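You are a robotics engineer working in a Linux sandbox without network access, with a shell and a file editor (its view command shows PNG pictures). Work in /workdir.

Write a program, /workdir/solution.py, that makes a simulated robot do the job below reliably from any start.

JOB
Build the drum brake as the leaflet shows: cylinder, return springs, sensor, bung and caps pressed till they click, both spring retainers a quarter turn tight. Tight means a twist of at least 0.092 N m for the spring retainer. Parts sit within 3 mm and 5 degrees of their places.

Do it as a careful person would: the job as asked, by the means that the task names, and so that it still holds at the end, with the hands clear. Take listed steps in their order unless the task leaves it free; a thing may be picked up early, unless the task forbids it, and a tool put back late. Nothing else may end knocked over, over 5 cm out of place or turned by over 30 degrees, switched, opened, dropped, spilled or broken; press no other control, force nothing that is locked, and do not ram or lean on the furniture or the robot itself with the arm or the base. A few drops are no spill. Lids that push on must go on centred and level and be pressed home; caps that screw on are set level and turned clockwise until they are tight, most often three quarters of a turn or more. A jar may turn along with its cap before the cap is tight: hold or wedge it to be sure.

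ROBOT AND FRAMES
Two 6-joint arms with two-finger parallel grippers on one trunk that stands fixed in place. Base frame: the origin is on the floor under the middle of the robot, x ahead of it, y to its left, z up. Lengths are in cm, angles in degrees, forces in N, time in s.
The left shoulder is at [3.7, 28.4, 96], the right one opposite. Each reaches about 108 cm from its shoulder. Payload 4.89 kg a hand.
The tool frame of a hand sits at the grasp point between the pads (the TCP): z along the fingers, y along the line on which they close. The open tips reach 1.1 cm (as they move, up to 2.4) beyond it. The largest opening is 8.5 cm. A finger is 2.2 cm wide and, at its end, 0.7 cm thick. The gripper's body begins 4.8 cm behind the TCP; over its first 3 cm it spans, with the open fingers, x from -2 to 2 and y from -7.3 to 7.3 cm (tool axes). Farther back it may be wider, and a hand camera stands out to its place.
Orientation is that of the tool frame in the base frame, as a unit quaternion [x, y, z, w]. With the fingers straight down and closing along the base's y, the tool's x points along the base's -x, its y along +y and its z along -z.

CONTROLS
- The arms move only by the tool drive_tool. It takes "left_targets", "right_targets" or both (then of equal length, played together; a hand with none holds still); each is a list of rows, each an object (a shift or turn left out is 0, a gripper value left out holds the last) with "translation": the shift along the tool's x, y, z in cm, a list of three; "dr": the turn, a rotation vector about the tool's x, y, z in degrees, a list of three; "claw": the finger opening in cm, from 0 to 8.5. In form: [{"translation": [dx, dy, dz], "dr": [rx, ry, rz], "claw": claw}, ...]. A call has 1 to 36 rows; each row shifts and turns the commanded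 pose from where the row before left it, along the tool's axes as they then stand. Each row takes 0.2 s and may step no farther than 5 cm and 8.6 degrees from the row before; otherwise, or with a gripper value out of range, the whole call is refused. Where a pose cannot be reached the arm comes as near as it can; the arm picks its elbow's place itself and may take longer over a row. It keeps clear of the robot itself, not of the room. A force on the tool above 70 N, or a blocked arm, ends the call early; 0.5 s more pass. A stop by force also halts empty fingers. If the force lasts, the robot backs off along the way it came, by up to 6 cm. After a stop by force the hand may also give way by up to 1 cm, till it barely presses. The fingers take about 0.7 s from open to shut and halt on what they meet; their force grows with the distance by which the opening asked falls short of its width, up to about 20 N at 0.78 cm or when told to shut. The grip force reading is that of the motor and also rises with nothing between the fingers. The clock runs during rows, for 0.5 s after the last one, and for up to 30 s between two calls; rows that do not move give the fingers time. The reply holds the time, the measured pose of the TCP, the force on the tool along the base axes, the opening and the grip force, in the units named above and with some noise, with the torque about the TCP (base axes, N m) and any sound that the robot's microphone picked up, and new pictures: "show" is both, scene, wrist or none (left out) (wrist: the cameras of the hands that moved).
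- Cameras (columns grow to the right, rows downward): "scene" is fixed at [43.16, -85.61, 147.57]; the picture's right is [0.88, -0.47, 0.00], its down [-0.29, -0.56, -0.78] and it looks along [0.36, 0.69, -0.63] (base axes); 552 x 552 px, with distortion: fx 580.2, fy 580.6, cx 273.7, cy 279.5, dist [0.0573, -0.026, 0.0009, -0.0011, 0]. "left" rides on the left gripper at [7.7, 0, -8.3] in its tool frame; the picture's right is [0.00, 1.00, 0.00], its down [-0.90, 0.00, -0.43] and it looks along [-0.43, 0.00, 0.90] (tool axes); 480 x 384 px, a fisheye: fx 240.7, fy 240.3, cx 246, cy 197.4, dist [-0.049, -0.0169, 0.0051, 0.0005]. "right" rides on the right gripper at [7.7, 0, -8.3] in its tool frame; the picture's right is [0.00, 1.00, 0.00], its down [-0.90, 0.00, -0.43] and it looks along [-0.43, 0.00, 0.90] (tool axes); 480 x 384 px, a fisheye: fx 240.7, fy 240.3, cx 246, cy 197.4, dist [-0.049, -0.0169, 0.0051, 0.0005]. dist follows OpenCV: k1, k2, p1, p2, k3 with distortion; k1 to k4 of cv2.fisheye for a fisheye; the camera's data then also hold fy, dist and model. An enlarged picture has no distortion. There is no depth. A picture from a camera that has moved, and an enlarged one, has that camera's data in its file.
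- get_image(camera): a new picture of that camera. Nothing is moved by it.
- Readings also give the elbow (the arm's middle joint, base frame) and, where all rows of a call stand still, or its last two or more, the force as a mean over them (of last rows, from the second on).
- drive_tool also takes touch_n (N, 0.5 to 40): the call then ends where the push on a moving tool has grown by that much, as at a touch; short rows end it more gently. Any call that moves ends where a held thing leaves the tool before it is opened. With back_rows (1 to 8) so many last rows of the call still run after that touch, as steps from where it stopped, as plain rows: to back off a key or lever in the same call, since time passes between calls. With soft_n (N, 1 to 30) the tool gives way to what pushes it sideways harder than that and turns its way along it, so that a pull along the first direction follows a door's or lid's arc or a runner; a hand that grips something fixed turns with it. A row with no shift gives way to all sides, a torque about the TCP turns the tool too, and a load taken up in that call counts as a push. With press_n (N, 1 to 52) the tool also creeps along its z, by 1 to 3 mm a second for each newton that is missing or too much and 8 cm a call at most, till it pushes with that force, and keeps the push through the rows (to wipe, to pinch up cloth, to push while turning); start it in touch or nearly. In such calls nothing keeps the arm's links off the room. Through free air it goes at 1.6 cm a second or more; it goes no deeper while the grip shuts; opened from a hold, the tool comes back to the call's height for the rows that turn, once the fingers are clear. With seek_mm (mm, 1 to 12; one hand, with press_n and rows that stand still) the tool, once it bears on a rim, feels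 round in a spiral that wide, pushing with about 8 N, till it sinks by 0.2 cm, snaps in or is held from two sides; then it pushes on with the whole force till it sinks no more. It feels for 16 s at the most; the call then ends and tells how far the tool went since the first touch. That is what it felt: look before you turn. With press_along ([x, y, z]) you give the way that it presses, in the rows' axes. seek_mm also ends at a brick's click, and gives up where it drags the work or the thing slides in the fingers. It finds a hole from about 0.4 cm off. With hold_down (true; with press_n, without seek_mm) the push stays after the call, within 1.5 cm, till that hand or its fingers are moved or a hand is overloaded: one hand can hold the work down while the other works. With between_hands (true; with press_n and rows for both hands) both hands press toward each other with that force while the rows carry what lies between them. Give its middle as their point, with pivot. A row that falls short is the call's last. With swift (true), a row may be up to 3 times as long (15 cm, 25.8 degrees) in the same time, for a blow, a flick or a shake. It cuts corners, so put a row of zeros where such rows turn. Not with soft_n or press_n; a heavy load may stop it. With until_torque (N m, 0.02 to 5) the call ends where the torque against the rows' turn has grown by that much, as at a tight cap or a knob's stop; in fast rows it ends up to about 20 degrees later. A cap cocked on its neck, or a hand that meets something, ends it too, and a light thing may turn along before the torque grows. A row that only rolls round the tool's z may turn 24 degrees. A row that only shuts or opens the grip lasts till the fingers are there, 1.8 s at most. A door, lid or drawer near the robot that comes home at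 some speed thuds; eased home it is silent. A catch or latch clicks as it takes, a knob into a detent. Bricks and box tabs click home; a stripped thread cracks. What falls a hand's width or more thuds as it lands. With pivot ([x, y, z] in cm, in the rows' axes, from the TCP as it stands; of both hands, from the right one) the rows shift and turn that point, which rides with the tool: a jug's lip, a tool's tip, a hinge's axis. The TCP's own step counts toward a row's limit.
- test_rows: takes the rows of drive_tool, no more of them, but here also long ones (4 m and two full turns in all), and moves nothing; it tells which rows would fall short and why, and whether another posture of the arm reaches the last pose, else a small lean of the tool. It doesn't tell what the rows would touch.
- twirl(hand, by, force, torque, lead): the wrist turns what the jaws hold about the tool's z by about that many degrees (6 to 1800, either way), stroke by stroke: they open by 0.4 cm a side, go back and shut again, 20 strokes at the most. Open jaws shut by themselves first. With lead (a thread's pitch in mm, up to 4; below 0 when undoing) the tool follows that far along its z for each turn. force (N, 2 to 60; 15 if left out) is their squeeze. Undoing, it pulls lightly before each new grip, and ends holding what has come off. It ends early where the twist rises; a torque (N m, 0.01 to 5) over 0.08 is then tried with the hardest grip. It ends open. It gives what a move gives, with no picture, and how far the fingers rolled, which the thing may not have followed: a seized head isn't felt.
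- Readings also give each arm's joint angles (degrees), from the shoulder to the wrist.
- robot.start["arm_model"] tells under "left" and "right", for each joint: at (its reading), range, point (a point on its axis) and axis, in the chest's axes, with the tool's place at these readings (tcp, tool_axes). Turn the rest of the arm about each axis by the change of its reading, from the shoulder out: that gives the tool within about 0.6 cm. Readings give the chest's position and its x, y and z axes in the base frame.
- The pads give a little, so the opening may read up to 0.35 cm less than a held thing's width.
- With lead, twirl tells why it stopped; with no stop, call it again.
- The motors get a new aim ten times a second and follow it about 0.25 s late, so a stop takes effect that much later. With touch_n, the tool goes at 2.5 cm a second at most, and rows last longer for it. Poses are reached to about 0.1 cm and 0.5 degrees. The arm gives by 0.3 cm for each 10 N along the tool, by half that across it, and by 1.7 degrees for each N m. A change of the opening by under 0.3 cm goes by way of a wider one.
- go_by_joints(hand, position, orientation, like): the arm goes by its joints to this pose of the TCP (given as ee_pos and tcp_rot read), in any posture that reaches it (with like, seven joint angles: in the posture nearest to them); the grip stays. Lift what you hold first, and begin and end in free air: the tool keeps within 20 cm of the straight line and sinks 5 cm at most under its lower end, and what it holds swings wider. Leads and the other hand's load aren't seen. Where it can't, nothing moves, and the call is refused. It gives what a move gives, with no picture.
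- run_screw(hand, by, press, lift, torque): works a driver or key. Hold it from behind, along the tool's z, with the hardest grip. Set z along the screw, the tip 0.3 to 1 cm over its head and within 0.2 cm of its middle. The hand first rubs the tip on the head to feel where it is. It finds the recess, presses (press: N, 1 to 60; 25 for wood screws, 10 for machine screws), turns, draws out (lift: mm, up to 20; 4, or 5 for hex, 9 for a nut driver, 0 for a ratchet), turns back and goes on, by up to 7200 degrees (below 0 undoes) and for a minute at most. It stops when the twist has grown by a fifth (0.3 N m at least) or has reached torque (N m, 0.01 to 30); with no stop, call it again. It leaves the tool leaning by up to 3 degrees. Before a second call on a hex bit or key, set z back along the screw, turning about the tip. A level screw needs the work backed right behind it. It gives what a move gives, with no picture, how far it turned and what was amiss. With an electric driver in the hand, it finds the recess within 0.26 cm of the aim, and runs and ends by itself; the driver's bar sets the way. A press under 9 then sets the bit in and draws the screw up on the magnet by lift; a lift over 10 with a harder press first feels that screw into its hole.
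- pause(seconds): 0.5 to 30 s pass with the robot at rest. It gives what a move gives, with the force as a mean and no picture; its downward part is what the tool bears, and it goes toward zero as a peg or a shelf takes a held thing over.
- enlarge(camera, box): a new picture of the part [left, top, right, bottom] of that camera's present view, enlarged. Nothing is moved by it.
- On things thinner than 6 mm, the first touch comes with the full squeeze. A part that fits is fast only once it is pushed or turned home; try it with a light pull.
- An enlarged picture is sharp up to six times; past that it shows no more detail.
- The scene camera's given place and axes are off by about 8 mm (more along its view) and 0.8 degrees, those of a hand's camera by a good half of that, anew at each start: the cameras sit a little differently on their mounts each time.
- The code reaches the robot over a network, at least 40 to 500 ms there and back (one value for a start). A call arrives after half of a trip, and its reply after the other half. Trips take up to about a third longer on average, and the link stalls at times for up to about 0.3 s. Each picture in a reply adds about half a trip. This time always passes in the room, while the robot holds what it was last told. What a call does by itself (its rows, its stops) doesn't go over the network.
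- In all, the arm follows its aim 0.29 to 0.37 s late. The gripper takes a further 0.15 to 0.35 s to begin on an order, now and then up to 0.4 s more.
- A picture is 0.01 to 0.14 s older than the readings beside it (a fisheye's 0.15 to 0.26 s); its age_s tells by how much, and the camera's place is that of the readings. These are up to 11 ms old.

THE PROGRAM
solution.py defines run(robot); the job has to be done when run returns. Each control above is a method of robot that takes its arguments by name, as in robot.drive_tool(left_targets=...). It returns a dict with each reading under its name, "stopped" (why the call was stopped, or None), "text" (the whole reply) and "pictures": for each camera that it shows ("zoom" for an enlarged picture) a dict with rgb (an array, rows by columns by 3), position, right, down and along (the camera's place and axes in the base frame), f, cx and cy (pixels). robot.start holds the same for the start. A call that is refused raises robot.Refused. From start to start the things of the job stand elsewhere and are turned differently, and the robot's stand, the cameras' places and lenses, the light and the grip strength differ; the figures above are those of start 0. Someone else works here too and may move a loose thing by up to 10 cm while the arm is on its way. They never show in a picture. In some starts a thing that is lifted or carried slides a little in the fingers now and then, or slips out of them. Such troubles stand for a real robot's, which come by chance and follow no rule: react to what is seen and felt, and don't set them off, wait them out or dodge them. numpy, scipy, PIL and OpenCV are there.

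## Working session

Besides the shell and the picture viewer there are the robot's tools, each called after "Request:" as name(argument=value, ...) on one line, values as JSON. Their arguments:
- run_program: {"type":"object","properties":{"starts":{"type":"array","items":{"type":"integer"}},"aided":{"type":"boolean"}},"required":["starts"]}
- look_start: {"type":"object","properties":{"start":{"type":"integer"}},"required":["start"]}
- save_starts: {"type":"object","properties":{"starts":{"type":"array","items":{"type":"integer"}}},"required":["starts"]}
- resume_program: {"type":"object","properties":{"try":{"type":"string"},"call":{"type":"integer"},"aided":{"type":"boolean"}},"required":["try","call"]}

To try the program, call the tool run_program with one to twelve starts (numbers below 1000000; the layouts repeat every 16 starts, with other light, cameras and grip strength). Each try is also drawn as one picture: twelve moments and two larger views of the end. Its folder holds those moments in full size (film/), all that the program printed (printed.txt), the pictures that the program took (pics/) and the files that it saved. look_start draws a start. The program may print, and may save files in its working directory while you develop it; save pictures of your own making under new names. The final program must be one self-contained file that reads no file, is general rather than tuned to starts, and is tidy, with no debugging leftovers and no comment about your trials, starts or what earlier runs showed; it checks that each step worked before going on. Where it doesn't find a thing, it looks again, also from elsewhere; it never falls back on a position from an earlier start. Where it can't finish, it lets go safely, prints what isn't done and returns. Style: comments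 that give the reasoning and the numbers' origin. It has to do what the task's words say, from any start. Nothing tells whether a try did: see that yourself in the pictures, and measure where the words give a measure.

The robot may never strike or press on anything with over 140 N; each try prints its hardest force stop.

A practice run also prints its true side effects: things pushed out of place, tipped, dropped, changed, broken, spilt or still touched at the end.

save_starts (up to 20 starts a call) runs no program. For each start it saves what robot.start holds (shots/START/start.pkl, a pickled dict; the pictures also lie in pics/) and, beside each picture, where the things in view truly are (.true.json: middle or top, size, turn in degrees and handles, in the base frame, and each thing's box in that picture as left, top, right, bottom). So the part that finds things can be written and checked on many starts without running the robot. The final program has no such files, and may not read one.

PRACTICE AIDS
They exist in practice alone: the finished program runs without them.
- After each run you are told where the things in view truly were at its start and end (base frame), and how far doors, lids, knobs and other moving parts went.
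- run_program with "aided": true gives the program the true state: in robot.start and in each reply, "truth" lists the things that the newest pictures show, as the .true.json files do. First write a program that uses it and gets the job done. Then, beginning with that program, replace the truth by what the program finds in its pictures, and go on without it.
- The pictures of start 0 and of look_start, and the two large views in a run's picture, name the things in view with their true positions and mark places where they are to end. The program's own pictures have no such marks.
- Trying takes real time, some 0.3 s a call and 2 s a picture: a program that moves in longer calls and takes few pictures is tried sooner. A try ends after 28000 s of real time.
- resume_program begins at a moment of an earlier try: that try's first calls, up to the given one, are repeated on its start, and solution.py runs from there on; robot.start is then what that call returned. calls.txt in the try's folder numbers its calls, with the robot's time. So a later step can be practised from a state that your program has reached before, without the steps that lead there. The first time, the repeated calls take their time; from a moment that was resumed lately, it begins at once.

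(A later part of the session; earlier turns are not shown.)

```bash
cd /workdir && ./sm 044 170 | head -120
```

```text
--- runs/044_start101
== wheel cylinder 135 387.8 pic 63
 ## 157 447.8 3 (left hand): it sank and bears again, or is held from two sides
== pawl 562 1529.2 pic 154
 ## 569 1548.5 24 (right hand): the held thing left the tool
!! TROUBLE 569 1548.5 pic 155 ['inspect', 'travel', 'move', 'drive'] [([ 57.77, 55.86, 103.94]), ([ 87.3 , -23.03, 84.58])] truly [[99.7, -29.7, 74.6]]
pawl: it slipped out of the fingers
== lever 632 1736.8 pic 171
 ## 639 1756.6 17 (right hand): the held thing left the tool
!! TROUBLE 639 1756.6 pic 172 ['inspect', 'travel', 'move', 'drive'] [([ 57.93, 56.17, 103.95]), ([ 80.4 , -42.3 , 83.77])] truly [[79.6, -53.5, 74.8]]
lever: it slipped out of the fingers
 ## 685 1890.5 3 (left hand): it sank and bears again, or is held from two sides
== pivot cap 715 1966.9 pic 192
 pawl 0.63 [ 1.09 0.68 -0.77]
The brake is built.
== END 747 2051.8 cpu 114.73 MB 281
--- runs/044_start102
== bung 248 674.7 pic 86
 ## 261 716.5 18 (right hand): the held thing left the tool
!! TROUBLE 261 716.5 pic 89 ['bring', 'travel', 'move', 'drive'] [([ 57.86, 55.89, 103.87]), ([76.31, -0.92, 84.19])] truly []
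bung: it slipped out of the fingers
== pivot cap 693 1820.1 pic 194
 ## 701 1842.9 18 (right hand): the held thing left the tool
!! TROUBLE 701 1842.9 pic 195 ['inspect', 'travel', 'move', 'drive'] [([ 57.78, 55.85, 104.21]), ([ 78.94, -11.77, 86.95])] truly [[83.9, -23.4, 74.7], [85.2, -9.4, 81.0]
pivot cap: it slipped out of the fingers
 pawl 0.66 [1.37 0.79 0.45]
The brake is built.
== END 773 2021.5 cpu 126.33 MB 278
--- runs/044_start103
 sweep 69
== wheel cylinder 177 521.1 pic 83
 ## 218 658.5 3 (right hand): it sank and bears again, or is held from two sides
== piston 263 789.1 pic 100
 ## 271 815.7 9 (right hand): the held thing left the tool
!! TROUBLE 271 815.7 pic 101 ['inspect', 'travel', 'move', 'drive'] [([ 58.22, 55.98, 104.1 ]), ([70.36, 18.34, 84.22])] truly [[69.6, 21.9, 75.3], [89.3, 1.5, 79.1]]
piston: it slipped out of the fingers
== silver shoe 400 1188.7 pic 131
!! TROUBLE 402 1195.9 pic 132 ['pick'] [([85.17, 15.57, 80.9 ]), ([ 83.29, -24.03, 91.53])] truly [[85.8, 21.0, 75.9]]
silver shoe: it is not where it was seen
 ## 425 1264.1 9 (left hand): the held thing left the tool
!! TROUBLE 425 1264.1 pic 139 ['inspect', 'travel', 'move', 'drive'] [([86.33, 17.2 , 86.67]), ([ 57.96, -55.77, 103.69])] truly [[86.3, 16.8, 75.9]]
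silver shoe: it slipped out of the fingers
== strut 456 1346.6 pic 147
 ## 462 1363.1 8 (left hand): the held thing left the tool
!! TROUBLE 462 1363.1 pic 148 ['pick', 'move', 'drive'] [([82.2 , 40.41, 80.55]), ([82.8 , -4.13, 97.65])] truly [[82.0, 38.9, 75.8]]
strut: it slipped out of the fingers
== red return spring 496 1448.6 pic 156
!! TROUBLE 502 1467.4 pic 157 ['pick', 'move', 'drive'] [([71.89, 44.28, 80.27]), ([ 58.06, -56.02, 103.75])] truly [[71.4, 40.7, 75.5]]
red return spring: it slipped out of the fingers
 ## 504 1469.3 1 (left hand): the held thing left the tool
== spring retainer 699 2083.3 pic 201
 ## 705 2099.9 8 (right hand): the held thing left the tool
!! TROUBLE 705 2099.9 pic 202 ['pick', 'move', 'drive'] [([ 58.13, 55.68, 104.35]), ([ 77.89, -30.02, 80.4 ])] truly [[78.5, -29.5, 75.1], [65.0, -48.6, 74.4]]
spring retainer: it slipped out of the fingers
== pawl 793 2290.2 pic 216
 ## 800 2311.3 19 (right hand): the held thing left the tool
!! TROUBLE 800 2311.3 pic 217 ['inspect', 'travel', 'move', 'drive'] [([ 57.95, 56.13, 104.04]), ([ 70.54, -19.32, 84.97])] truly [[66.4, -19.1, 74.3]]
pawl: it slipped out of the fingers
== pivot cap 884 2542.7 pic 237
 pawl 0.68 [ 2.1 1.29 -0.73]
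The brake is built.
== END 922 2641.2 cpu 137.45 MB 298
--- runs/044_start104
== sensor 303 837.5 pic 100
 ## 311 863.9 thud 25 (left hand): the held thing left the tool
!! TROUBLE 311 863.9 pic 101 ['inspect', 'travel', 'move', 'drive'] [([79.93, 4.98, 88.18]), ([ 57.59, -55.89, 104.12])] truly []
sensor: it slipped out of the fingers
== blue shoe 349 962.5 pic 113
 ## 369 1017.5 3 (right hand): it sank and bears again, or is held from two sides
== red return spring 440 1218.7 pic 133
 ## 446 1234.3 8 (left hand): the held thing left the tool
!! TROUBLE 446 1234.3 pic 134 ['pick', 'move', 'drive'] [([93.69, 31.31, 80.82]), ([86.72, -8.15, 91.67])] truly [[95.4, 30.7, 75.5]]
red return spring: it slipped out of the fingers
== pivot cap 751 2030.4 pic 204
 ## 758 2049.5 21 (right hand): the held thing left the tool
!! TROUBLE 758 2049.5 pic 205 ['inspect', 'travel', 'move', 'drive'] [([ 58.18, 56.12, 104.1 ]), ([ 88.68, -25.78, 85.01])] truly [[89.9, -30.4, 74.5], [67.1, -51.3, 74.5
pivot cap: it slipped out of the fingers
== pivot cap 794 2131.8 pic 217
 ## 817 2190.1 pop None 8.51 3.46
 pawl 0.63 [2.05 0.85 0.34]
The brake is built.
== END 832 2230.0 cpu 124.38 MB 281
--- runs/044_start105
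== piston 185 494.1 pic 81
 ## 193 516.7 18 (left hand): the held thing left the tool
!! TROUBLE 193 516.7 pic 82 ['inspect', 'travel', 'move', 'drive'] [([89.63, 19.42, 84.41]), ([ 58. , -56.05, 104.15])] truly [[87.5, 42.3, 75.2], [100.0, 19.6, 75.3]]
piston: it slipped out of the fingers
== bung 311 839.2 pic 110
!! TROUBLE 313 846.0 pic 111 ['pick'] [([ 57.66, 55.93, 104.02]), ([ 97.52, -50.39, 81.74])] truly []
bung: it is not where it was seen
== strut 422 1124.6 pic 141
 ## 430 1147.0 16 (left hand): the held thing left the tool
!! TROUBLE 430 1147.0 pic 142 ['inspect', 'travel', 'move', 'drive'] [([81.85, 12.81, 86.14]), ([ 58.05, -55.81, 104.25])] truly [[81.3, 17.7, 75.1]]
strut: it slipped out of the fingers
== red return spring 468 1242.4 pic 154
!! TROUBLE 475 1265.3 pic 155 ['pick', 'move', 'drive'] [([ 57.91, 55.98, 103.75]), ([66.34, 6.89, 80.27])] truly [[69.0, 7.0, 74.5]]
red return spring: it slipped out of the fingers
 ## 477 1266.5 1 (right hand): the held thing left the tool
== green return spring 518 1384.0 pic 165
 ## 523 1397.1 2 (left hand): the held thing left the tool
!! TROUBLE 523 1397.1 pic 166 ['pick', 'take'] [([99.45, 31.35, 77.41]), ([83.97, -7.06, 89.22])] truly [[103.3, 31.4, 74.8]]
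green return spring: the jaws shut to 0.0 cm instead of 1.0
== pawl 714 1850.0 pic 205
 ## 721 1866.6 17 (right hand): the held thing left the tool
!! TROUBLE 721 1866.6 pic 206 ['inspect', 'travel', 'move', 'drive'] [([ 57.93, 55.91, 104.34]), ([ 84.29, -25.72, 84.62])] truly [[83.0, -33.2, 74.3]]
pawl: it slipped out of the fingers
 ## 742 1912.5 13 (right hand): the held thing left the tool
!! TROUBLE 742 1912.5 pic 213 ['inspect', 'travel', 'move', 'drive'] [([ 57.96, 55.84, 104.36]), ([ 82.48, -22.96, 86.17])] truly [[85.3, -23.0, 74.3]]
pawl: it slipped out of the fingers
== pivot cap 827 2111.6 pic 237
 pawl 0.61 [ 0.64 1.28 -0.03]
The brake is built.
== END 861 2192.5 cpu 150.73 MB 280
--- runs/044_start106
== pivot cap 652 1676.7 pic 184
 pawl 0.62 [-0.13 0.05 0.74]
The brake is built.
== END 686 1758.1 cpu 111.91 MB 275
--- runs/044_start107
== piston 197 549.2 pic 77
```

```bash
cd /workdir && cat build && wc -l src/*.py && cat src/k_work.py
```

```text
#!/bin/bash
# ./build -> final solution.py ; ./build dev -> logging wrapper
cd /workdir
if [ "$1" = dev ]; then
printf "RESUME=${2:-None};STOP='${3:-none}'\nexec(open('/workdir/dev/hook.py').read())\nexec(open('/workdir/dev/t_build.py').read())\n" > solution.py
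else
python - <<'P'
import glob,re
s=''.join(open(f).read() for f in sorted(glob.glob('src/*.py')))
s=''.join(l for l in s.splitlines(True) if not l.rstrip().endswith('# DEBUG'))
s=re.sub(r'\n\n\n+( +\S)',r'\n\n\1',s);s=re.sub(r'\n{4,}','\n\n\n',s)
open('solution.py','w').write(s);compile(s,'s','exec');print(len(s.splitlines()),'lines; longest',max(map(len,s.splitlines())))
P
fi
   146 src/a_base.py
   255 src/b_solids.py
   157 src/c_shapes.py
   134 src/c_toparts.py
   224 src/d_vision.py
   288 src/e_arm.py
    86 src/f_calibration.py
   100 src/g_search.py
   140 src/h_bench.py
   223 src/i_plans.py
   142 src/j_eyes.py
   452 src/k_work.py
  2347 total


# ---------------------------------------------------------------------------- handling

ATTEMPTS = 10
PLUMB = unit((-0.12, 0, -1))  # the arm gives in such a way that a push aimed thus bears straight down
GIVE = 0.015  # cm by which the arm gives for each newton across the tool
TIGHT = 0.155  # N m: well over the 0.092 asked for, as readings scatter by 0.02, and under the 0.2 that a weak grip bears


def steepest(tool):
    """The steepest way along which the pads can slide past the part's sides."""
    return unit(tool.R[2, 1] * tool.R[:, 1] - Z)


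def in_hand(arm, views):
    """The best fit of the held part. The pads square it up and centre it, but it may slide and turn on them."""
    def fitted(guess, reaches=(0.4, 0.15, 0.08), play=20):
        return Fit(arm.part.body, guess, views, reaches, belief=(guess, arm.pose.R, (0.6, 0.1, 0.6, play, play, play / 4)), most=300)

    pose, (across, closing, ahead) = arm.part.pose, arm.pose.R.T
    likely = [fitted(pose), fitted(fitted(pose, play=0.3).pose, (0.12, 0.08))]  # a coarse fit may tip a squat part by mistake
    slid = [pose.shifted(x * across + z * ahead) for x, z in ((0, 0.5), (0, 1), (0, -0.5), (0.6, 0), (-0.6, 0), (1.2, 0), (-1.2, 0))]
    swung = [pose.turned(turn(closing, degrees), arm.pose(2 * Z)) for degrees in (6, -6, 15, -15, 30, -30, 55, -55)]
    return max([*likely, *map(fitted, slid + swung)], key=lambda one: one.score * min(0.5 + one.seen, 1) + 0.04 * (one in likely))


def shown(arm, degrees):
    """How much of the held part is to be seen from opposite the hand's camera, or so many degrees to one side of that."""
    body, eye = arm.part.body, turn(Z, degrees) @ (-15, 0, -8)
    points = arm.hold(thinned(body.skin, 1000))
    points = points[~arm.hand.body.hides(points, eye, 9)]
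    return len(np.unique(((points @ frame(Z, eye))[:, :2] * 4).round(), axis=0))


def seen_from_wrist(arm, view):
    """Where the hand's own camera shows the held part's outline, in cm across its line of sight."""
    body, pose = arm.part.body, arm.part.pose
    sight = frame(arm.pose.R[:, 1], arm.part.middle - view.eye.p)
    fit = Fit(body, pose, [view], (0.25, 0.1), belief=(pose, sight, (0.5, 0.01, 0.01, 0.1, 2, 0.1)))
    return (fit.pose(thinned(body.skin, 50)) - arm.pose.p) @ sight[:, 0], fit.score


def insert(arm, goal, way):
    """Push the held part this way, and feel for the hole if it bears on a rim; whether it went home."""
    kind = arm.part.kind

    def short():
        return (goal.p - arm.pose.p) @ way

    def note(what):  # DEBUG
        log('  ', what, arm.pose.p - goal.p, arm.force, 'CLICK' * arm.ears.clicked)  # DEBUG

    def caught():
        return kind.clicks and arm.ears.clicked

    def home():  # a catch or a thread begins up to 3 mm above the seat
        return caught() or short() < (0.45 if kind is RETAINER else 0.25)

    def push(force):  # until it sinks no more
        for _ in range(10):
            before, sideways = short(), arm.force - way * (arm.force @ way)
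            arm.drive([arm.pose.shifted(GIVE * sideways * (norm(sideways) > 3))], rest=4, **arm.pushing(way, force))
            note(f'p{force}')  # DEBUG
            if caught() or before - short() < 0.08:
                return

    if not home():
        arm.move(goal, pace=0.2, touch_n=4)
    note('down')  # DEBUG
    for force in (6, 12) if kind.clicks else (6,):  # from about 15 N on, parts slide in the fingers
        if not caught():
            push(force)
    if not home():
        arm.press(way, 10, seek_mm=3)
        note('seek')  # DEBUG
    return home()


def flatten_pawl(arm, goal):
    """The pawl tips toward its tail by 5 degrees, and its cap would catch before it has pressed it flat.

    A cap only catches when it is centred; so it presses the pawl down while it is held to one side on the pin.
    The push is taken off before it goes back, because a cap that catches under load springs off again.
    """
    def entered():  # else it bears on the pin's point
        return arm.pose.p[2] < goal.p[2] + 0.2

    arm.move(goal, pace=0.1, touch_n=2)
    for radius in (0.08, 0.16):
        if not entered():
            circle = [arm.pose.shifted(radius * way) for way in bearing(np.arange(0, 400, 40))]
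            arm.drive([*circle, arm.pose], **arm.pushing(-Z, 1.5))
    log('   enter', arm.pose.p - goal.p, arm.force, arm.ears.clicked)  # DEBUG
    centred = arm.pose
    for lift in (0.08, 0.04, 0):
        if arm.ears.clicked or not entered():
            return
        for way, force, rows in ((-Y, 4.5, 4), (PLUMB, 6, 8), (PLUMB, 1, 8)):
            arm.press(way, force, rows)
            log('   ', force, arm.pose.p - goal.p, arm.force, arm.ears.clicked)  # DEBUG
        arm.move(arm.pose.shifted(lift * Z))
        for _ in range(8):
            if not arm.ears.clicked and arm.pose.p[1] < centred.p[1] + 0.03:
                arm.move(arm.pose.shifted(0.1 * Y), pace=0.05)
        log('   back', arm.pose.p - goal.p, arm.force, arm.ears.clicked)  # DEBUG


def tighten(arm, seat):
    """Turn a retainer to its stop; whether that was felt. It draws itself down by 2.7 mm on the way.

    At the stop the pads soon ride over its flutes; so the last steps are small, and a grip that slips is taken anew.
    """
    part = arm.part
    arm.move(arm.pose.turned(turn(-Z, 72), seat.p), rest=1, **arm.pushing(-Z, 4))
    for grip in range(4):
        if grip:
            arm.let_go(arm.width + 2 * SLACK)
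            arm.settle(Pose(np.r_[seat.p[:2], arm.pose.p[2]], turn(Z, 50) @ arm.pose.R))
            arm.take(part, arm.width)
        twists = []
        for _ in range(25):
            arm.move(arm.pose.turned(turn(-Z, 2), seat.p))
            twists.append(arm.torque[2] + np.cross((arm.pose.p - seat.p) / 100, arm.force)[2])
            if sum(twists[-3:]) / 3 > TIGHT - 0.01 * grip:
                log('  twist', grip, np.array(twists))  # DEBUG
                return True
        log(' !twist', grip, np.array(twists))  # DEBUG
    return False


class Fitter:
    """Brings the parts to their seats, one at a time."""

    def __init__(self, arms):
        self.arms, self.ears, self.eyes = arms, arms[0].ears, Eyes(arms)
        self.bench = self.eyes.bench
        self.last = None  # the part in work, where it was last known to be
        self.tried = []   # the grasps that were tried on it
        self.tight = {}   # by its seat, whether a retainer's stop was felt

    def access(self, tool, width, part):
        """How wide the jaws best open to get to this grasp and away from it, and the way there; None if there is none."""
        bench = self.bench
        for space, way in ((bench.relief, steepest(tool)), (bench.hollows(), tool.z)):
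            for slack, margin in ((2.0, 0.7), (1.3, 0.5), (0.9, 0.3), (3.5, 0.3), (5, 0.3), (SLACK, 0)):
                opening = min(width + slack, WIDE_OPEN)
                points = tool(hand_at(round(opening, 1)).fingers) - np.outer((0, 0.4, 0.8, 1.5, 2.5, 4), way)[:, None]
                if (space.gap(points, margin).min() > 0.04 and bench.relief.gap(points[-1], 0) > 0
                        and part.body.distance(part.pose.inv(points)).min() > 0.05 + margin / 3):
                    return opening, way
        return None

    def way_out(self, arm):
        """The shortest level shift that draws the held part from under the brake without meeting anything."""
        bench, part = self.bench, arm.part
        roof = Relief.level(0).plus([(PLATE, bench.brake)] + [(one.body, one.pose) for one in bench.parts if one.seated])
        points = np.vstack([part.pose(thinned(part.body.skin, 500)), arm.pose(thinned(arm.hand.fingers, 300))]) + 0.25 * Z
        # what it costs to brush against each thing; a loose one gives way
        things = [(10, *thing) for thing in bench.fixed] + [(10 if one.seated else 2.5, one.body, one.pose) for one in bench.parts]
        least, best = np.inf, None
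        for way in bearing(np.arange(0, 360, 15)):
            brushing = 0
            for length in np.arange(0, 40, 0.25):
                if brushing + length >= least:
                    break
                moved = points + length * way
                brushing += sum(cost for cost, body, at in things if body.distance(at.inv(moved), 0.1).min() < 0.05)
                under, *close = (roof.gap(moved, margin) < -0.2 for margin in (0, 0.2, 0.4, 0.7))
                if not under and brushing + length + sum(close) < least:
                    least, best = brushing + length + sum(close), length * way
        return best

    def pick(self, part, plan):
        """Take the part up; the arm that holds it."""
        bench, kind = self.bench, part.kind
        self.last = part
        bench.update(remove=part)
        bench.missed.append(part.middle)
        arm, tool, width, gripped = first(
            (choice for choice in plan.pick_ups(part.pose)
             if all(np.greater(choice[1].gap(old), (0.6, 20)).any() for old in self.tried) and self.access(*choice[1:3], part)),
            'no hand can get at it')
        self.tried.append(tool)
        opening, way = self.access(tool, width, part)
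        arm.travel(tool.shifted(-4 * way), bench.skyline, claw=opening, rest=2)
        fit = Fit(part.body, part.pose, [arm.look(outline(part.body, part.pose, 0.6))], screens=bench.fixed + bench.things(),
                  belief=(part.pose, np.eye(3), (0.2, 0.2, 0.01, 0.3, 0.3, 3)))
        log('  pre', arm.name, tool.z, arm.opening, gripped.gap(part.pose)[1], fit.score, fit.seen, *kind.offset(fit.pose, part.pose))  # DEBUG
        if fit.seen > 0.2 and (fit.score < 0.35 or not kind.alike(fit.pose, part.pose, 0.25, 5)):
            raise Trouble('it is not where it was seen')
        for goal in (tool.shifted(-1.2 * way), tool):
            if arm.move(goal, pace=0.5, touch_n=5)['stopped'] and arm.pose.gap(tool)[0] > 0.25:
                raise Trouble('the fingers met something on their way down')
        part.pose = gripped
        arm.take(part, width)
        if kind.alike(part.pose, plan.seat, kind.depth + 0.3, 15) or kind.offset(part.pose, plan.seat)[0] < 0.4:
            lifted = out = arm.pose.shifted((kind.depth + 0.3) * plan.seat.z)  # it sits wrong and has to come out again
        else:
            lifted = arm.pose.shifted(0.25 * Z)
            out = lifted.shifted(self.way_out(arm))
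        if arm.move(lifted, out, out.shifted(-2.5 * way), pace=0.5, touch_n=12)['stopped']:
            raise Trouble('it did not come free')
        bench.missed.clear()
        return arm

    def inspect(self, arm):
        """Measure how the part lies in the fingers: the hand's own camera looks between them from one side,
        the other hand's from the other. Gives what the own camera saw, to tell later whether the part has slid."""
        skyline, other, part = self.bench.skyline, arm.other, arm.part
        other.park(skyline)
        aslant = arm.side * min(5 * part.body.radius, 40)
        if shown(arm, aslant) < 0.4 * shown(arm, 70 * arm.side):
            aslant = 70 * arm.side
        # low over the middle of the plate, whose rim keeps in what slips out there
        station = Pose(self.bench.brake((-4 * arm.side, 0, 10)), turn(Z, -aslant) @ frame(arm.side * X, -Z))
        arm.travel(arm.within_reach(station.shifted(max(2 - arm.headroom(station, skyline), 0) * Z)), skyline)
        post = other.aimed(part.middle, max(18, 2.9 * part.body.radius), sight_line(90 * arm.side, 32), 90 - 90 * arm.side, 0)
        post = post.shifted(max(1.5 - other.headroom(post, skyline), 0) * Z)
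        while other.room(post) < 4:
            post = post.advanced(-1)
        other.travel(post, skyline, claw=WIDE_OPEN, rest=2)
        views = [one.look(outline(part.body, part.pose, 1.0)) for one in (arm, other)]
        fit = in_hand(arm, views)
        log('  insp', fit.score, fit.weakest, fit.seen, (arm.pose.inv @ fit.pose)(part.body.centre) - arm.hold(part.body.centre), rotvec(arm.pose.R.T @ fit.pose.R @ arm.hold.R.T), 'w', arm.opening)  # DEBUG
        if fit.score > 0.35:
            part.pose = right_way_round(part.kind, fit.pose, views)
            arm.hold = arm.pose.inv @ part.pose
        seen = seen_from_wrist(arm, views[0])
        other.park(skyline)
        if fit.score <= 0.35:
            raise Trouble('it could not be made out in the fingers')
        return seen

    def hand_over(self, giver, meeting, grasp, width):
        taker, part, skyline = giver.other, giver.part, self.bench.skyline
        giver.travel(meeting, skyline)
        tool = part.pose @ grasp
        taker.travel(tool.advanced(-AWAY), skyline, claw=min(width + 1.6, WIDE_OPEN))
        try:
            for goal in (tool.advanced(-2.5), tool):
                if taker.move(goal, pace=0.5, touch_n=6)['stopped']:
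                    raise Trouble('the hands met while passing it over')
            taker.take(part, width)
            giver, taker = taker, giver
        finally:  # the hand that is left without the part draws back
            taker.let_go(max(width, float(taker.opening)) + 1.6 * bool(taker.part))
            taker.move(taker.pose.advanced(-AWAY), pace=2)
        return giver

    def set_down(self, arm, tool):
        part = arm.part
        arm.travel(tool.shifted(2 * Z), self.bench.skyline)
        arm.move(tool.shifted(-0.05 * Z), pace=0.2, touch_n=3)
        self.release(arm)
        return self.eyes.find(part.kind, part)

    def release(self, arm):
        width = max(arm.width, float(arm.opening))
        opening, way = self.access(arm.pose, width, arm.part) or (width + SLACK, arm.pose.z)
        arm.let_go(opening)
        arm.move(arm.pose.shifted(-4 * way), pace=0.8)

    @contextlib.contextmanager
    def steadying(self, arm):
        """This hand holds the cylinder down meanwhile: a push of 7 N at the bore would tip it out of its catch."""
        lean = frame(arm.side * X, (0.2, -0.65 * arm.side, -1))
        tool = Pose(self.bench.brake(CYLINDER.seats[0]((CYLINDER.body.high + 0.6) * Z)), lean).advanced(-tip_reach(0))
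        arm.travel(tool.advanced(-AWAY).shifted(0.6 * Z), self.bench.skyline, claw=0)
        try:
            if arm.move(tool.shifted(0.6 * Z), pace=0.5, touch_n=5)['stopped']:
                raise Trouble('the hand that was to steady the cylinder met something')
            arm.move(tool, pace=0.15, touch_n=3)
            arm.press(PLUMB, 8)
            arm.press(PLUMB, 25, rows=5, hold_down=True)
            log('  steady', arm.pose.p - tool.p, arm.force)  # DEBUG
            yield
        finally:
            arm.move(arm.pose.shifted(-1.8 * PLUMB), pace=0.3)
            arm.move(tool.advanced(-AWAY).shifted(1.5 * Z), pace=1)

    def lock(self, arm, seat):
        """Turn the held retainer; whether it is fast. If no stop is felt, a light pull tells whether it missed its pin."""
        self.tight[seat] = tighten(arm, seat)
        return self.tight[seat] or arm.move(arm.pose.shifted(1.2 * Z), pace=0.2, touch_n=5)['stopped']

    def bring(self, arm, goal, seat, seen):
        """Whether the part went into its seat and was let go there; if not, it is still held."""
        part = arm.part
        start = goal.shifted((part.kind.depth + 0.35) * seat.z)
        arm.travel(start.shifted(3 * Z), self.bench.skyline, rest=1)
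        now = seen_from_wrist(arm, arm.look(outline(part.body, part.pose, 1.0)))
        log('  slid', abs(now[0] - seen[0]).max(), seen[1], now[1])  # DEBUG
        if abs(now[0] - seen[0]).max() > 0.08 + 0.01 * part.body.radius or now[1] < 0.6 * seen[1]:
            return False
        if not arm.move(start, pace=0.5, touch_n=5)['stopped']:
            with self.steadying(arm.other) if part.kind is PISTON else contextlib.nullcontext():
                arm.settle(start, free=seat.z)
                self.ears.clicked = False
                if self.over_pawl(part.kind, seat):
                    flatten_pawl(arm, goal)
                if insert(arm, goal, -seat.z) and (part.kind is not RETAINER or self.lock(arm, seat)):
                    self.release(arm)
                    return True
                arm.move(start, pace=0.5)
        arm.move(start.shifted(3 * Z), pace=0.5)
        return False

    def press_home(self, plan, most):
        """Press on top of a part, harder than the grip on its sides allows; whether that made it click."""
        arm, tool = first(plan.pushes(), 'there is no room to press on it')
        arm.travel(tool.shifted(2 * Z), self.bench.skyline, claw=0)
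        self.ears.clicked = False
        arm.move(tool, pace=0.2, touch_n=4)
        for force in range(8, most + 1, 8):
            if not self.ears.clicked:
                arm.press(PLUMB, force, rows=5)
                log('   top', plan.kind.name, force, arm.pose.p - tool.p, self.ears.clicked)  # DEBUG
        arm.move(tool.shifted(3 * Z), pace=1)
        return self.ears.clicked

    @property
    def caught(self):
        return [part for part in self.bench.parts if part.seated and part.kind.clicks]

    @property
    def all_hold(self):
        return self.ears.holding >= len(self.caught)

    def mend(self):
        """If an earlier catch has let go, press on those parts, the nearest first, until it takes again."""
        if self.all_hold:
            return
        newest = self.bench.parts[-1] if self.ears.clicked else None
        for part in 3 * sorted(self.caught, key=lambda one: (one is newest, norm(one.pose(one.body.skin) - self.ears.popped).min())):
            if not self.all_hold:
                with contextlib.suppress(Trouble):
                    self.press_home(Plan(part.kind, part.pose, self.arms, self.bench), 16)

    def over_pawl(self, kind, seat):
        return kind is CAP and seat.p[1] > self.bench.brake.p[1]

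    def pawl_tilt(self):
        """By how many degrees the fitted pawl is seen to be turned from its seat."""
        bench, seat = self.bench, self.bench.brake @ PAWL.seats[0]
        screens = [thing for thing in bench.fixed + bench.things() if thing[0] is not PAWL.body] + [(CAP.body, self.last.pose)]
        fit = Fit(PAWL.body, seat, self.eyes.views_of(Part(PAWL, seat, 0), 1.0), (0.5, 0.25, 0.12, 0.08), screens)
        log('  pawl', fit.score, rotvec(seat.R.T @ fit.pose.R))  # DEBUG
        return fit.pose.gap(seat)[1]

    def check(self, kind, seat):
        """Look at the seat from two sides.

        The pawl tips until its cap holds it down, and the roll of narrow parts is hard to see; but a shoe that leans has jammed.
        """
        degrees = 1.5 if kind in SHOES else 15 if kind is LEVER else 8
        views = self.eyes.views_of(Part(kind, seat, 0), 1.0)
        part = max((self.bench.judged(kind, seat.advanced(out), views, reaches=(0.5, 0.25, 0.12, 0.08))
                    for out in (0, 0.4, 0.8)), key=lambda one: one.score - 0.2 * kind.offset(one.pose, seat)[0])
        log('  check', part.score, (part.middle - seat(kind.body.centre)) @ seat.R, rotvec(seat.R.T @ kind.like(part.pose, seat).R))  # DEBUG
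        if part.score < 0.3 or not kind.alike(right_way_round(kind, part.pose, views), seat, 0.28, degrees):
            raise Trouble('it does not sit right')
        if kind.clicks and not self.ears.clicked:
            raise Trouble('its catch let go again')
        part.seated = True
        self.bench.update(add=part)

    def attempt(self, plan, fussy):
        kind, seat = plan.kind, plan.seat
        known = [] if self.last else self.bench.loose(kind)
        arm = self.pick(min(known, key=lambda part: norm(part.middle - seat.p), default=None)
                        or self.eyes.find(kind, self.last), plan)
        for _ in range(8):
            seen = self.inspect(arm)
            step, where = plan.next_step(arm, arm.width)
            log('  step', step)  # DEBUG
            if step == 'hand over':
                arm = self.hand_over(arm, *where)
            elif step == 'set down':
                arm = self.pick(self.set_down(arm, where), plan)
            elif self.bring(arm, where, seat, seen):
                self.tried.clear()
                if kind.clicks and not self.ears.clicked and not self.press_home(plan, 40):
                    raise Trouble('it did not click')
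                if fussy and self.over_pawl(kind, seat) and self.pawl_tilt() > 4:  # 5 are allowed; 1 is for the fit's error
                    raise Trouble('the pawl under it is not flat')
                return self.check(kind, seat)
        raise Trouble('it would not go in')

    def free_hands(self):
        """After a trouble: what rests on something is let go there, what hangs in the air is laid on the bench."""
        bench = self.bench
        for arm in sorted(self.arms, key=lambda one: not one.part):
            part = arm.part
            if part and arm.opening < 0.15:
                arm.let_go(0)
            elif part:
                if bench.relief.gap(part.pose(part.body.skin), 0) > 0.8:
                    tools = stacked([Pose(p, DOWN) for p in bench.brake(lattice(range(-56, 57, 2), range(-12, 13, 2), [BENCH + 2.6]))])
                    crowd = sum(bench.relief.height(tools.p, margin) > bench.level + 0.1 for margin in (2, 4, 7))
                    tool = tools[(crowd + arm.strain(tools, bench.skyline) + norm(tools.p - arm.pose.p) / 100).argmin()]
                    arm.travel(tool.shifted((3 + 2 * part.body.radius) * Z), bench.skyline)
                    arm.move(tool, pace=0.4, touch_n=4)
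                self.release(arm)
                continue
            if arm.headroom(arm.pose, bench.skyline) < 0:
                arm.move(arm.pose.advanced(-4), pace=0.8)

    def fit(self, kind, seat):
        plan = Plan(kind, seat, self.arms, self.bench)
        self.last, self.tried, self.ears.clicked = None, [], False
        for attempt in range(ATTEMPTS):
            try:
                if self.last:
                    self.free_hands()
                    self.mend()
                return self.attempt(plan, fussy=attempt < ATTEMPTS // 2)
            except Trouble as trouble:
                print(f'{kind.name}: {trouble}')
        raise Trouble(f'the {kind.name} could not be fitted')


def withdraw(arm):
    """Lower what the hand still holds until it rests, let go, and get clear of the work."""
    with contextlib.suppress(Trouble):
        if arm.part:
            arm.move(arm.pose.shifted(-30 * Z), pace=0.5, touch_n=4)
    if arm.part:
        arm.let_go(arm.opening + SLACK)
    arm.park(Relief.level(WORK_HEIGHT + 15))


def run(robot):
    ears = Ears()
    arms = [Arm(robot, 'left', ears), Arm(robot, 'right', ears)]
    arms[0].other, arms[1].other = arms[1], arms[0]
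    to_do = [(kind, seat) for kind in KINDS for seat in kind.seats]
    try:
        fitter = Fitter(arms)
        fitter.eyes.take_stock()
        while to_do:
            kind, seat = to_do[0]
            fitter.fit(kind, fitter.bench.brake @ seat)
            to_do.pop(0)
            fitter.mend()
        flaws = [flaw for flaw, fine in (('a catch has let go and does not take again', fitter.all_hold),
                                         ('a retainer was not felt to get tight', all(fitter.tight.values()))) if not fine]
        print(f'All parts are in place, but {" and ".join(flaws)}.' if flaws else 'The brake is built.')
    except (Trouble, Missing) as trouble:
        print(f'Stopped: {trouble}. Not fitted: {", ".join(kind.name for kind, _ in to_do)}.')
    for arm in arms:
        withdraw(arm)
```

```bash
cd /workdir && ./sm 044 170 | tail -n +120; echo; tail -40 runs/044_start104/log.txt | cut -c1-220; grep -h tilts runs/044_*/log.txt | cut -c1-300
```

```text
== piston 197 549.2 pic 77
!! TROUBLE 201 565.3 pic 78 ['pick'] [([ 58.01, 56.04, 104.09]), ([58.77, 22.73, 81.52])] truly [[89.3, -8.3, 79.1], [62.1, 30.0, 75.3]]
piston: it is not where it was seen
== pivot cap 677 1854.2 pic 187
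 pawl 0.69 [ 1.5 0.68 -0.31]
The brake is built.
== END 708 1928.9 cpu 111.27 MB 278
--- runs/044_start108
== pivot cap 649 1634.4 pic 182
 pawl 0.66 [1.06 0.35 0.22]
The brake is built.
== END 682 1710.4 cpu 109.54 MB 278

  step seat
  slid 0.02 0.52 0.54
   down [-0.05 -0.04  0.52] [ 0.6 -0.1 -0.8] 
   p6 [-0.06 -0.04 -0.07] [4.4 0.6 1.2] 
   p6 [-0.05 -0.03 -0.07] [-1.5 -0.5  7.8] 
  check 0.63 [ 0.01 -0.12  0.05] [-1.19 -2.27 -0.04]
== pivot cap 751 2030.4 pic 204
  pre right [ 0.01  0.   -1.  ] 3.47 0.0 0.91 1.0 0.05 0.0
  ## 758 2049.5  stopped in row 21 (right hand): the held thing left the tool; the commanded pose is now the measured one 8.51 0.01
!! TROUBLE 758 2049.5 pic 205 ['inspect', 'travel', 'move', 'drive'] [array([ 58.18,  56.12, 104.1 ]), array([ 88.68, -25.78,  85.01])] truly [[89.9, -30.4, 74.5], [67.1, -51.3, 74.5]]
pivot cap: it slipped out of the fingers
  follow 205 pivot ca 0.89 -> pivot ca 0.08 [ 88.92 -25.46  74.59] 1.0
  follow 209 pivot ca 0.81 -> pivot ca 0.84 [ 89.94 -30.36  74.54] 1.0
  pre right [ 0.01  0.   -1.  ] 3.48 0.0 0.9 1.0 0.01 0.0
  insp 0.7 0.65 0.78 [-0.03  0.11  0.02] [-1.21  0.5   0.02] w 1.45
  step seat
  slid 0.0 0.74 0.76
   down [ 0.08 -0.    0.42] [ 0.2  1.3 -0.7] 
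  ## 788 2119.4 snap None 8.51 1.45
   p6 [ 0.05 -0.03  0.03] [ 0.1 -0.2  5.9] CLICK
  check 0.78 [0.06 0.05 0.09] [ 0.43 -0.39  0.  ]
== pivot cap 794 2131.8 pic 217
  pre right [ 0.26 -0.   -0.97] 2.75 0.0 0.9 1.0 0.04 0.01
  insp 0.68 0.61 0.97 [-0.04 -0.06 -0.01] [ 1.35 -0.26  0.18] w 1.47
  step seat
  slid 0.0 0.74 0.82
   enter [-0.05  0.03  0.16] [-0.9  0.9  0.5] False
    4.5 [-0.04 -0.11  0.2 ] [-1.   2.9  0.8] False
    6 [-0.07 -0.09 -0.05] [0.  1.5 5.3] False
    1 [-0.08 -0.1  -0.04] [0.9 2.2 0.9] False
  ## 816 2188.4 snap None 8.51 1.47
   back [-0.08  0.   -0.  ] [1.  2.3 0.1] True
   down [-0.08  0.   -0.  ] [1.  2.3 0.1] CLICK
  ## 817 2190.1 pop None 8.51 3.46
  ## 821 2207.0 snap stopped in row 10 (left hand): the force on the tool changed by as much as was asked; the commanded pose now l 0.0 3.46
  pawl 0.63 [2.05 0.85 0.34]
  check 0.74 [-0.01 -0.05  0.05] [0.24 0.36 0.  ]
The brake is built.
   tilts [('e piston', 14), ('e piston', 12), ('er strut', 180), ('ter pawl', 2), ('ivot cap', 1)]
== END 832 2230.0 cpu 124.38 MB 281
   tilts [('e piston', 4), ('e piston', 8), ('ter pawl', 1)]
   tilts [('e piston', 4), ('e piston', 2), ('ter pawl', 1)]
   tilts [('e piston', 162), ('e piston', 4), ('ter pawl', 2), ('ivot cap', 1)]
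   tilts [('e piston', 14), ('e piston', 12), ('er strut', 180), ('ter pawl', 2), ('ivot cap', 1)]
   tilts [('e piston', 9), ('e piston', 146), ('ter pawl', 1)]
   tilts [('e piston', 2), ('er strut', 180), ('ter pawl', 1)]
   tilts [('e piston', 13), ('e piston', 33), ('ter pawl', 1)]
   tilts [('e piston', 4), ('e piston', 16), ('ter pawl', 1)]
```

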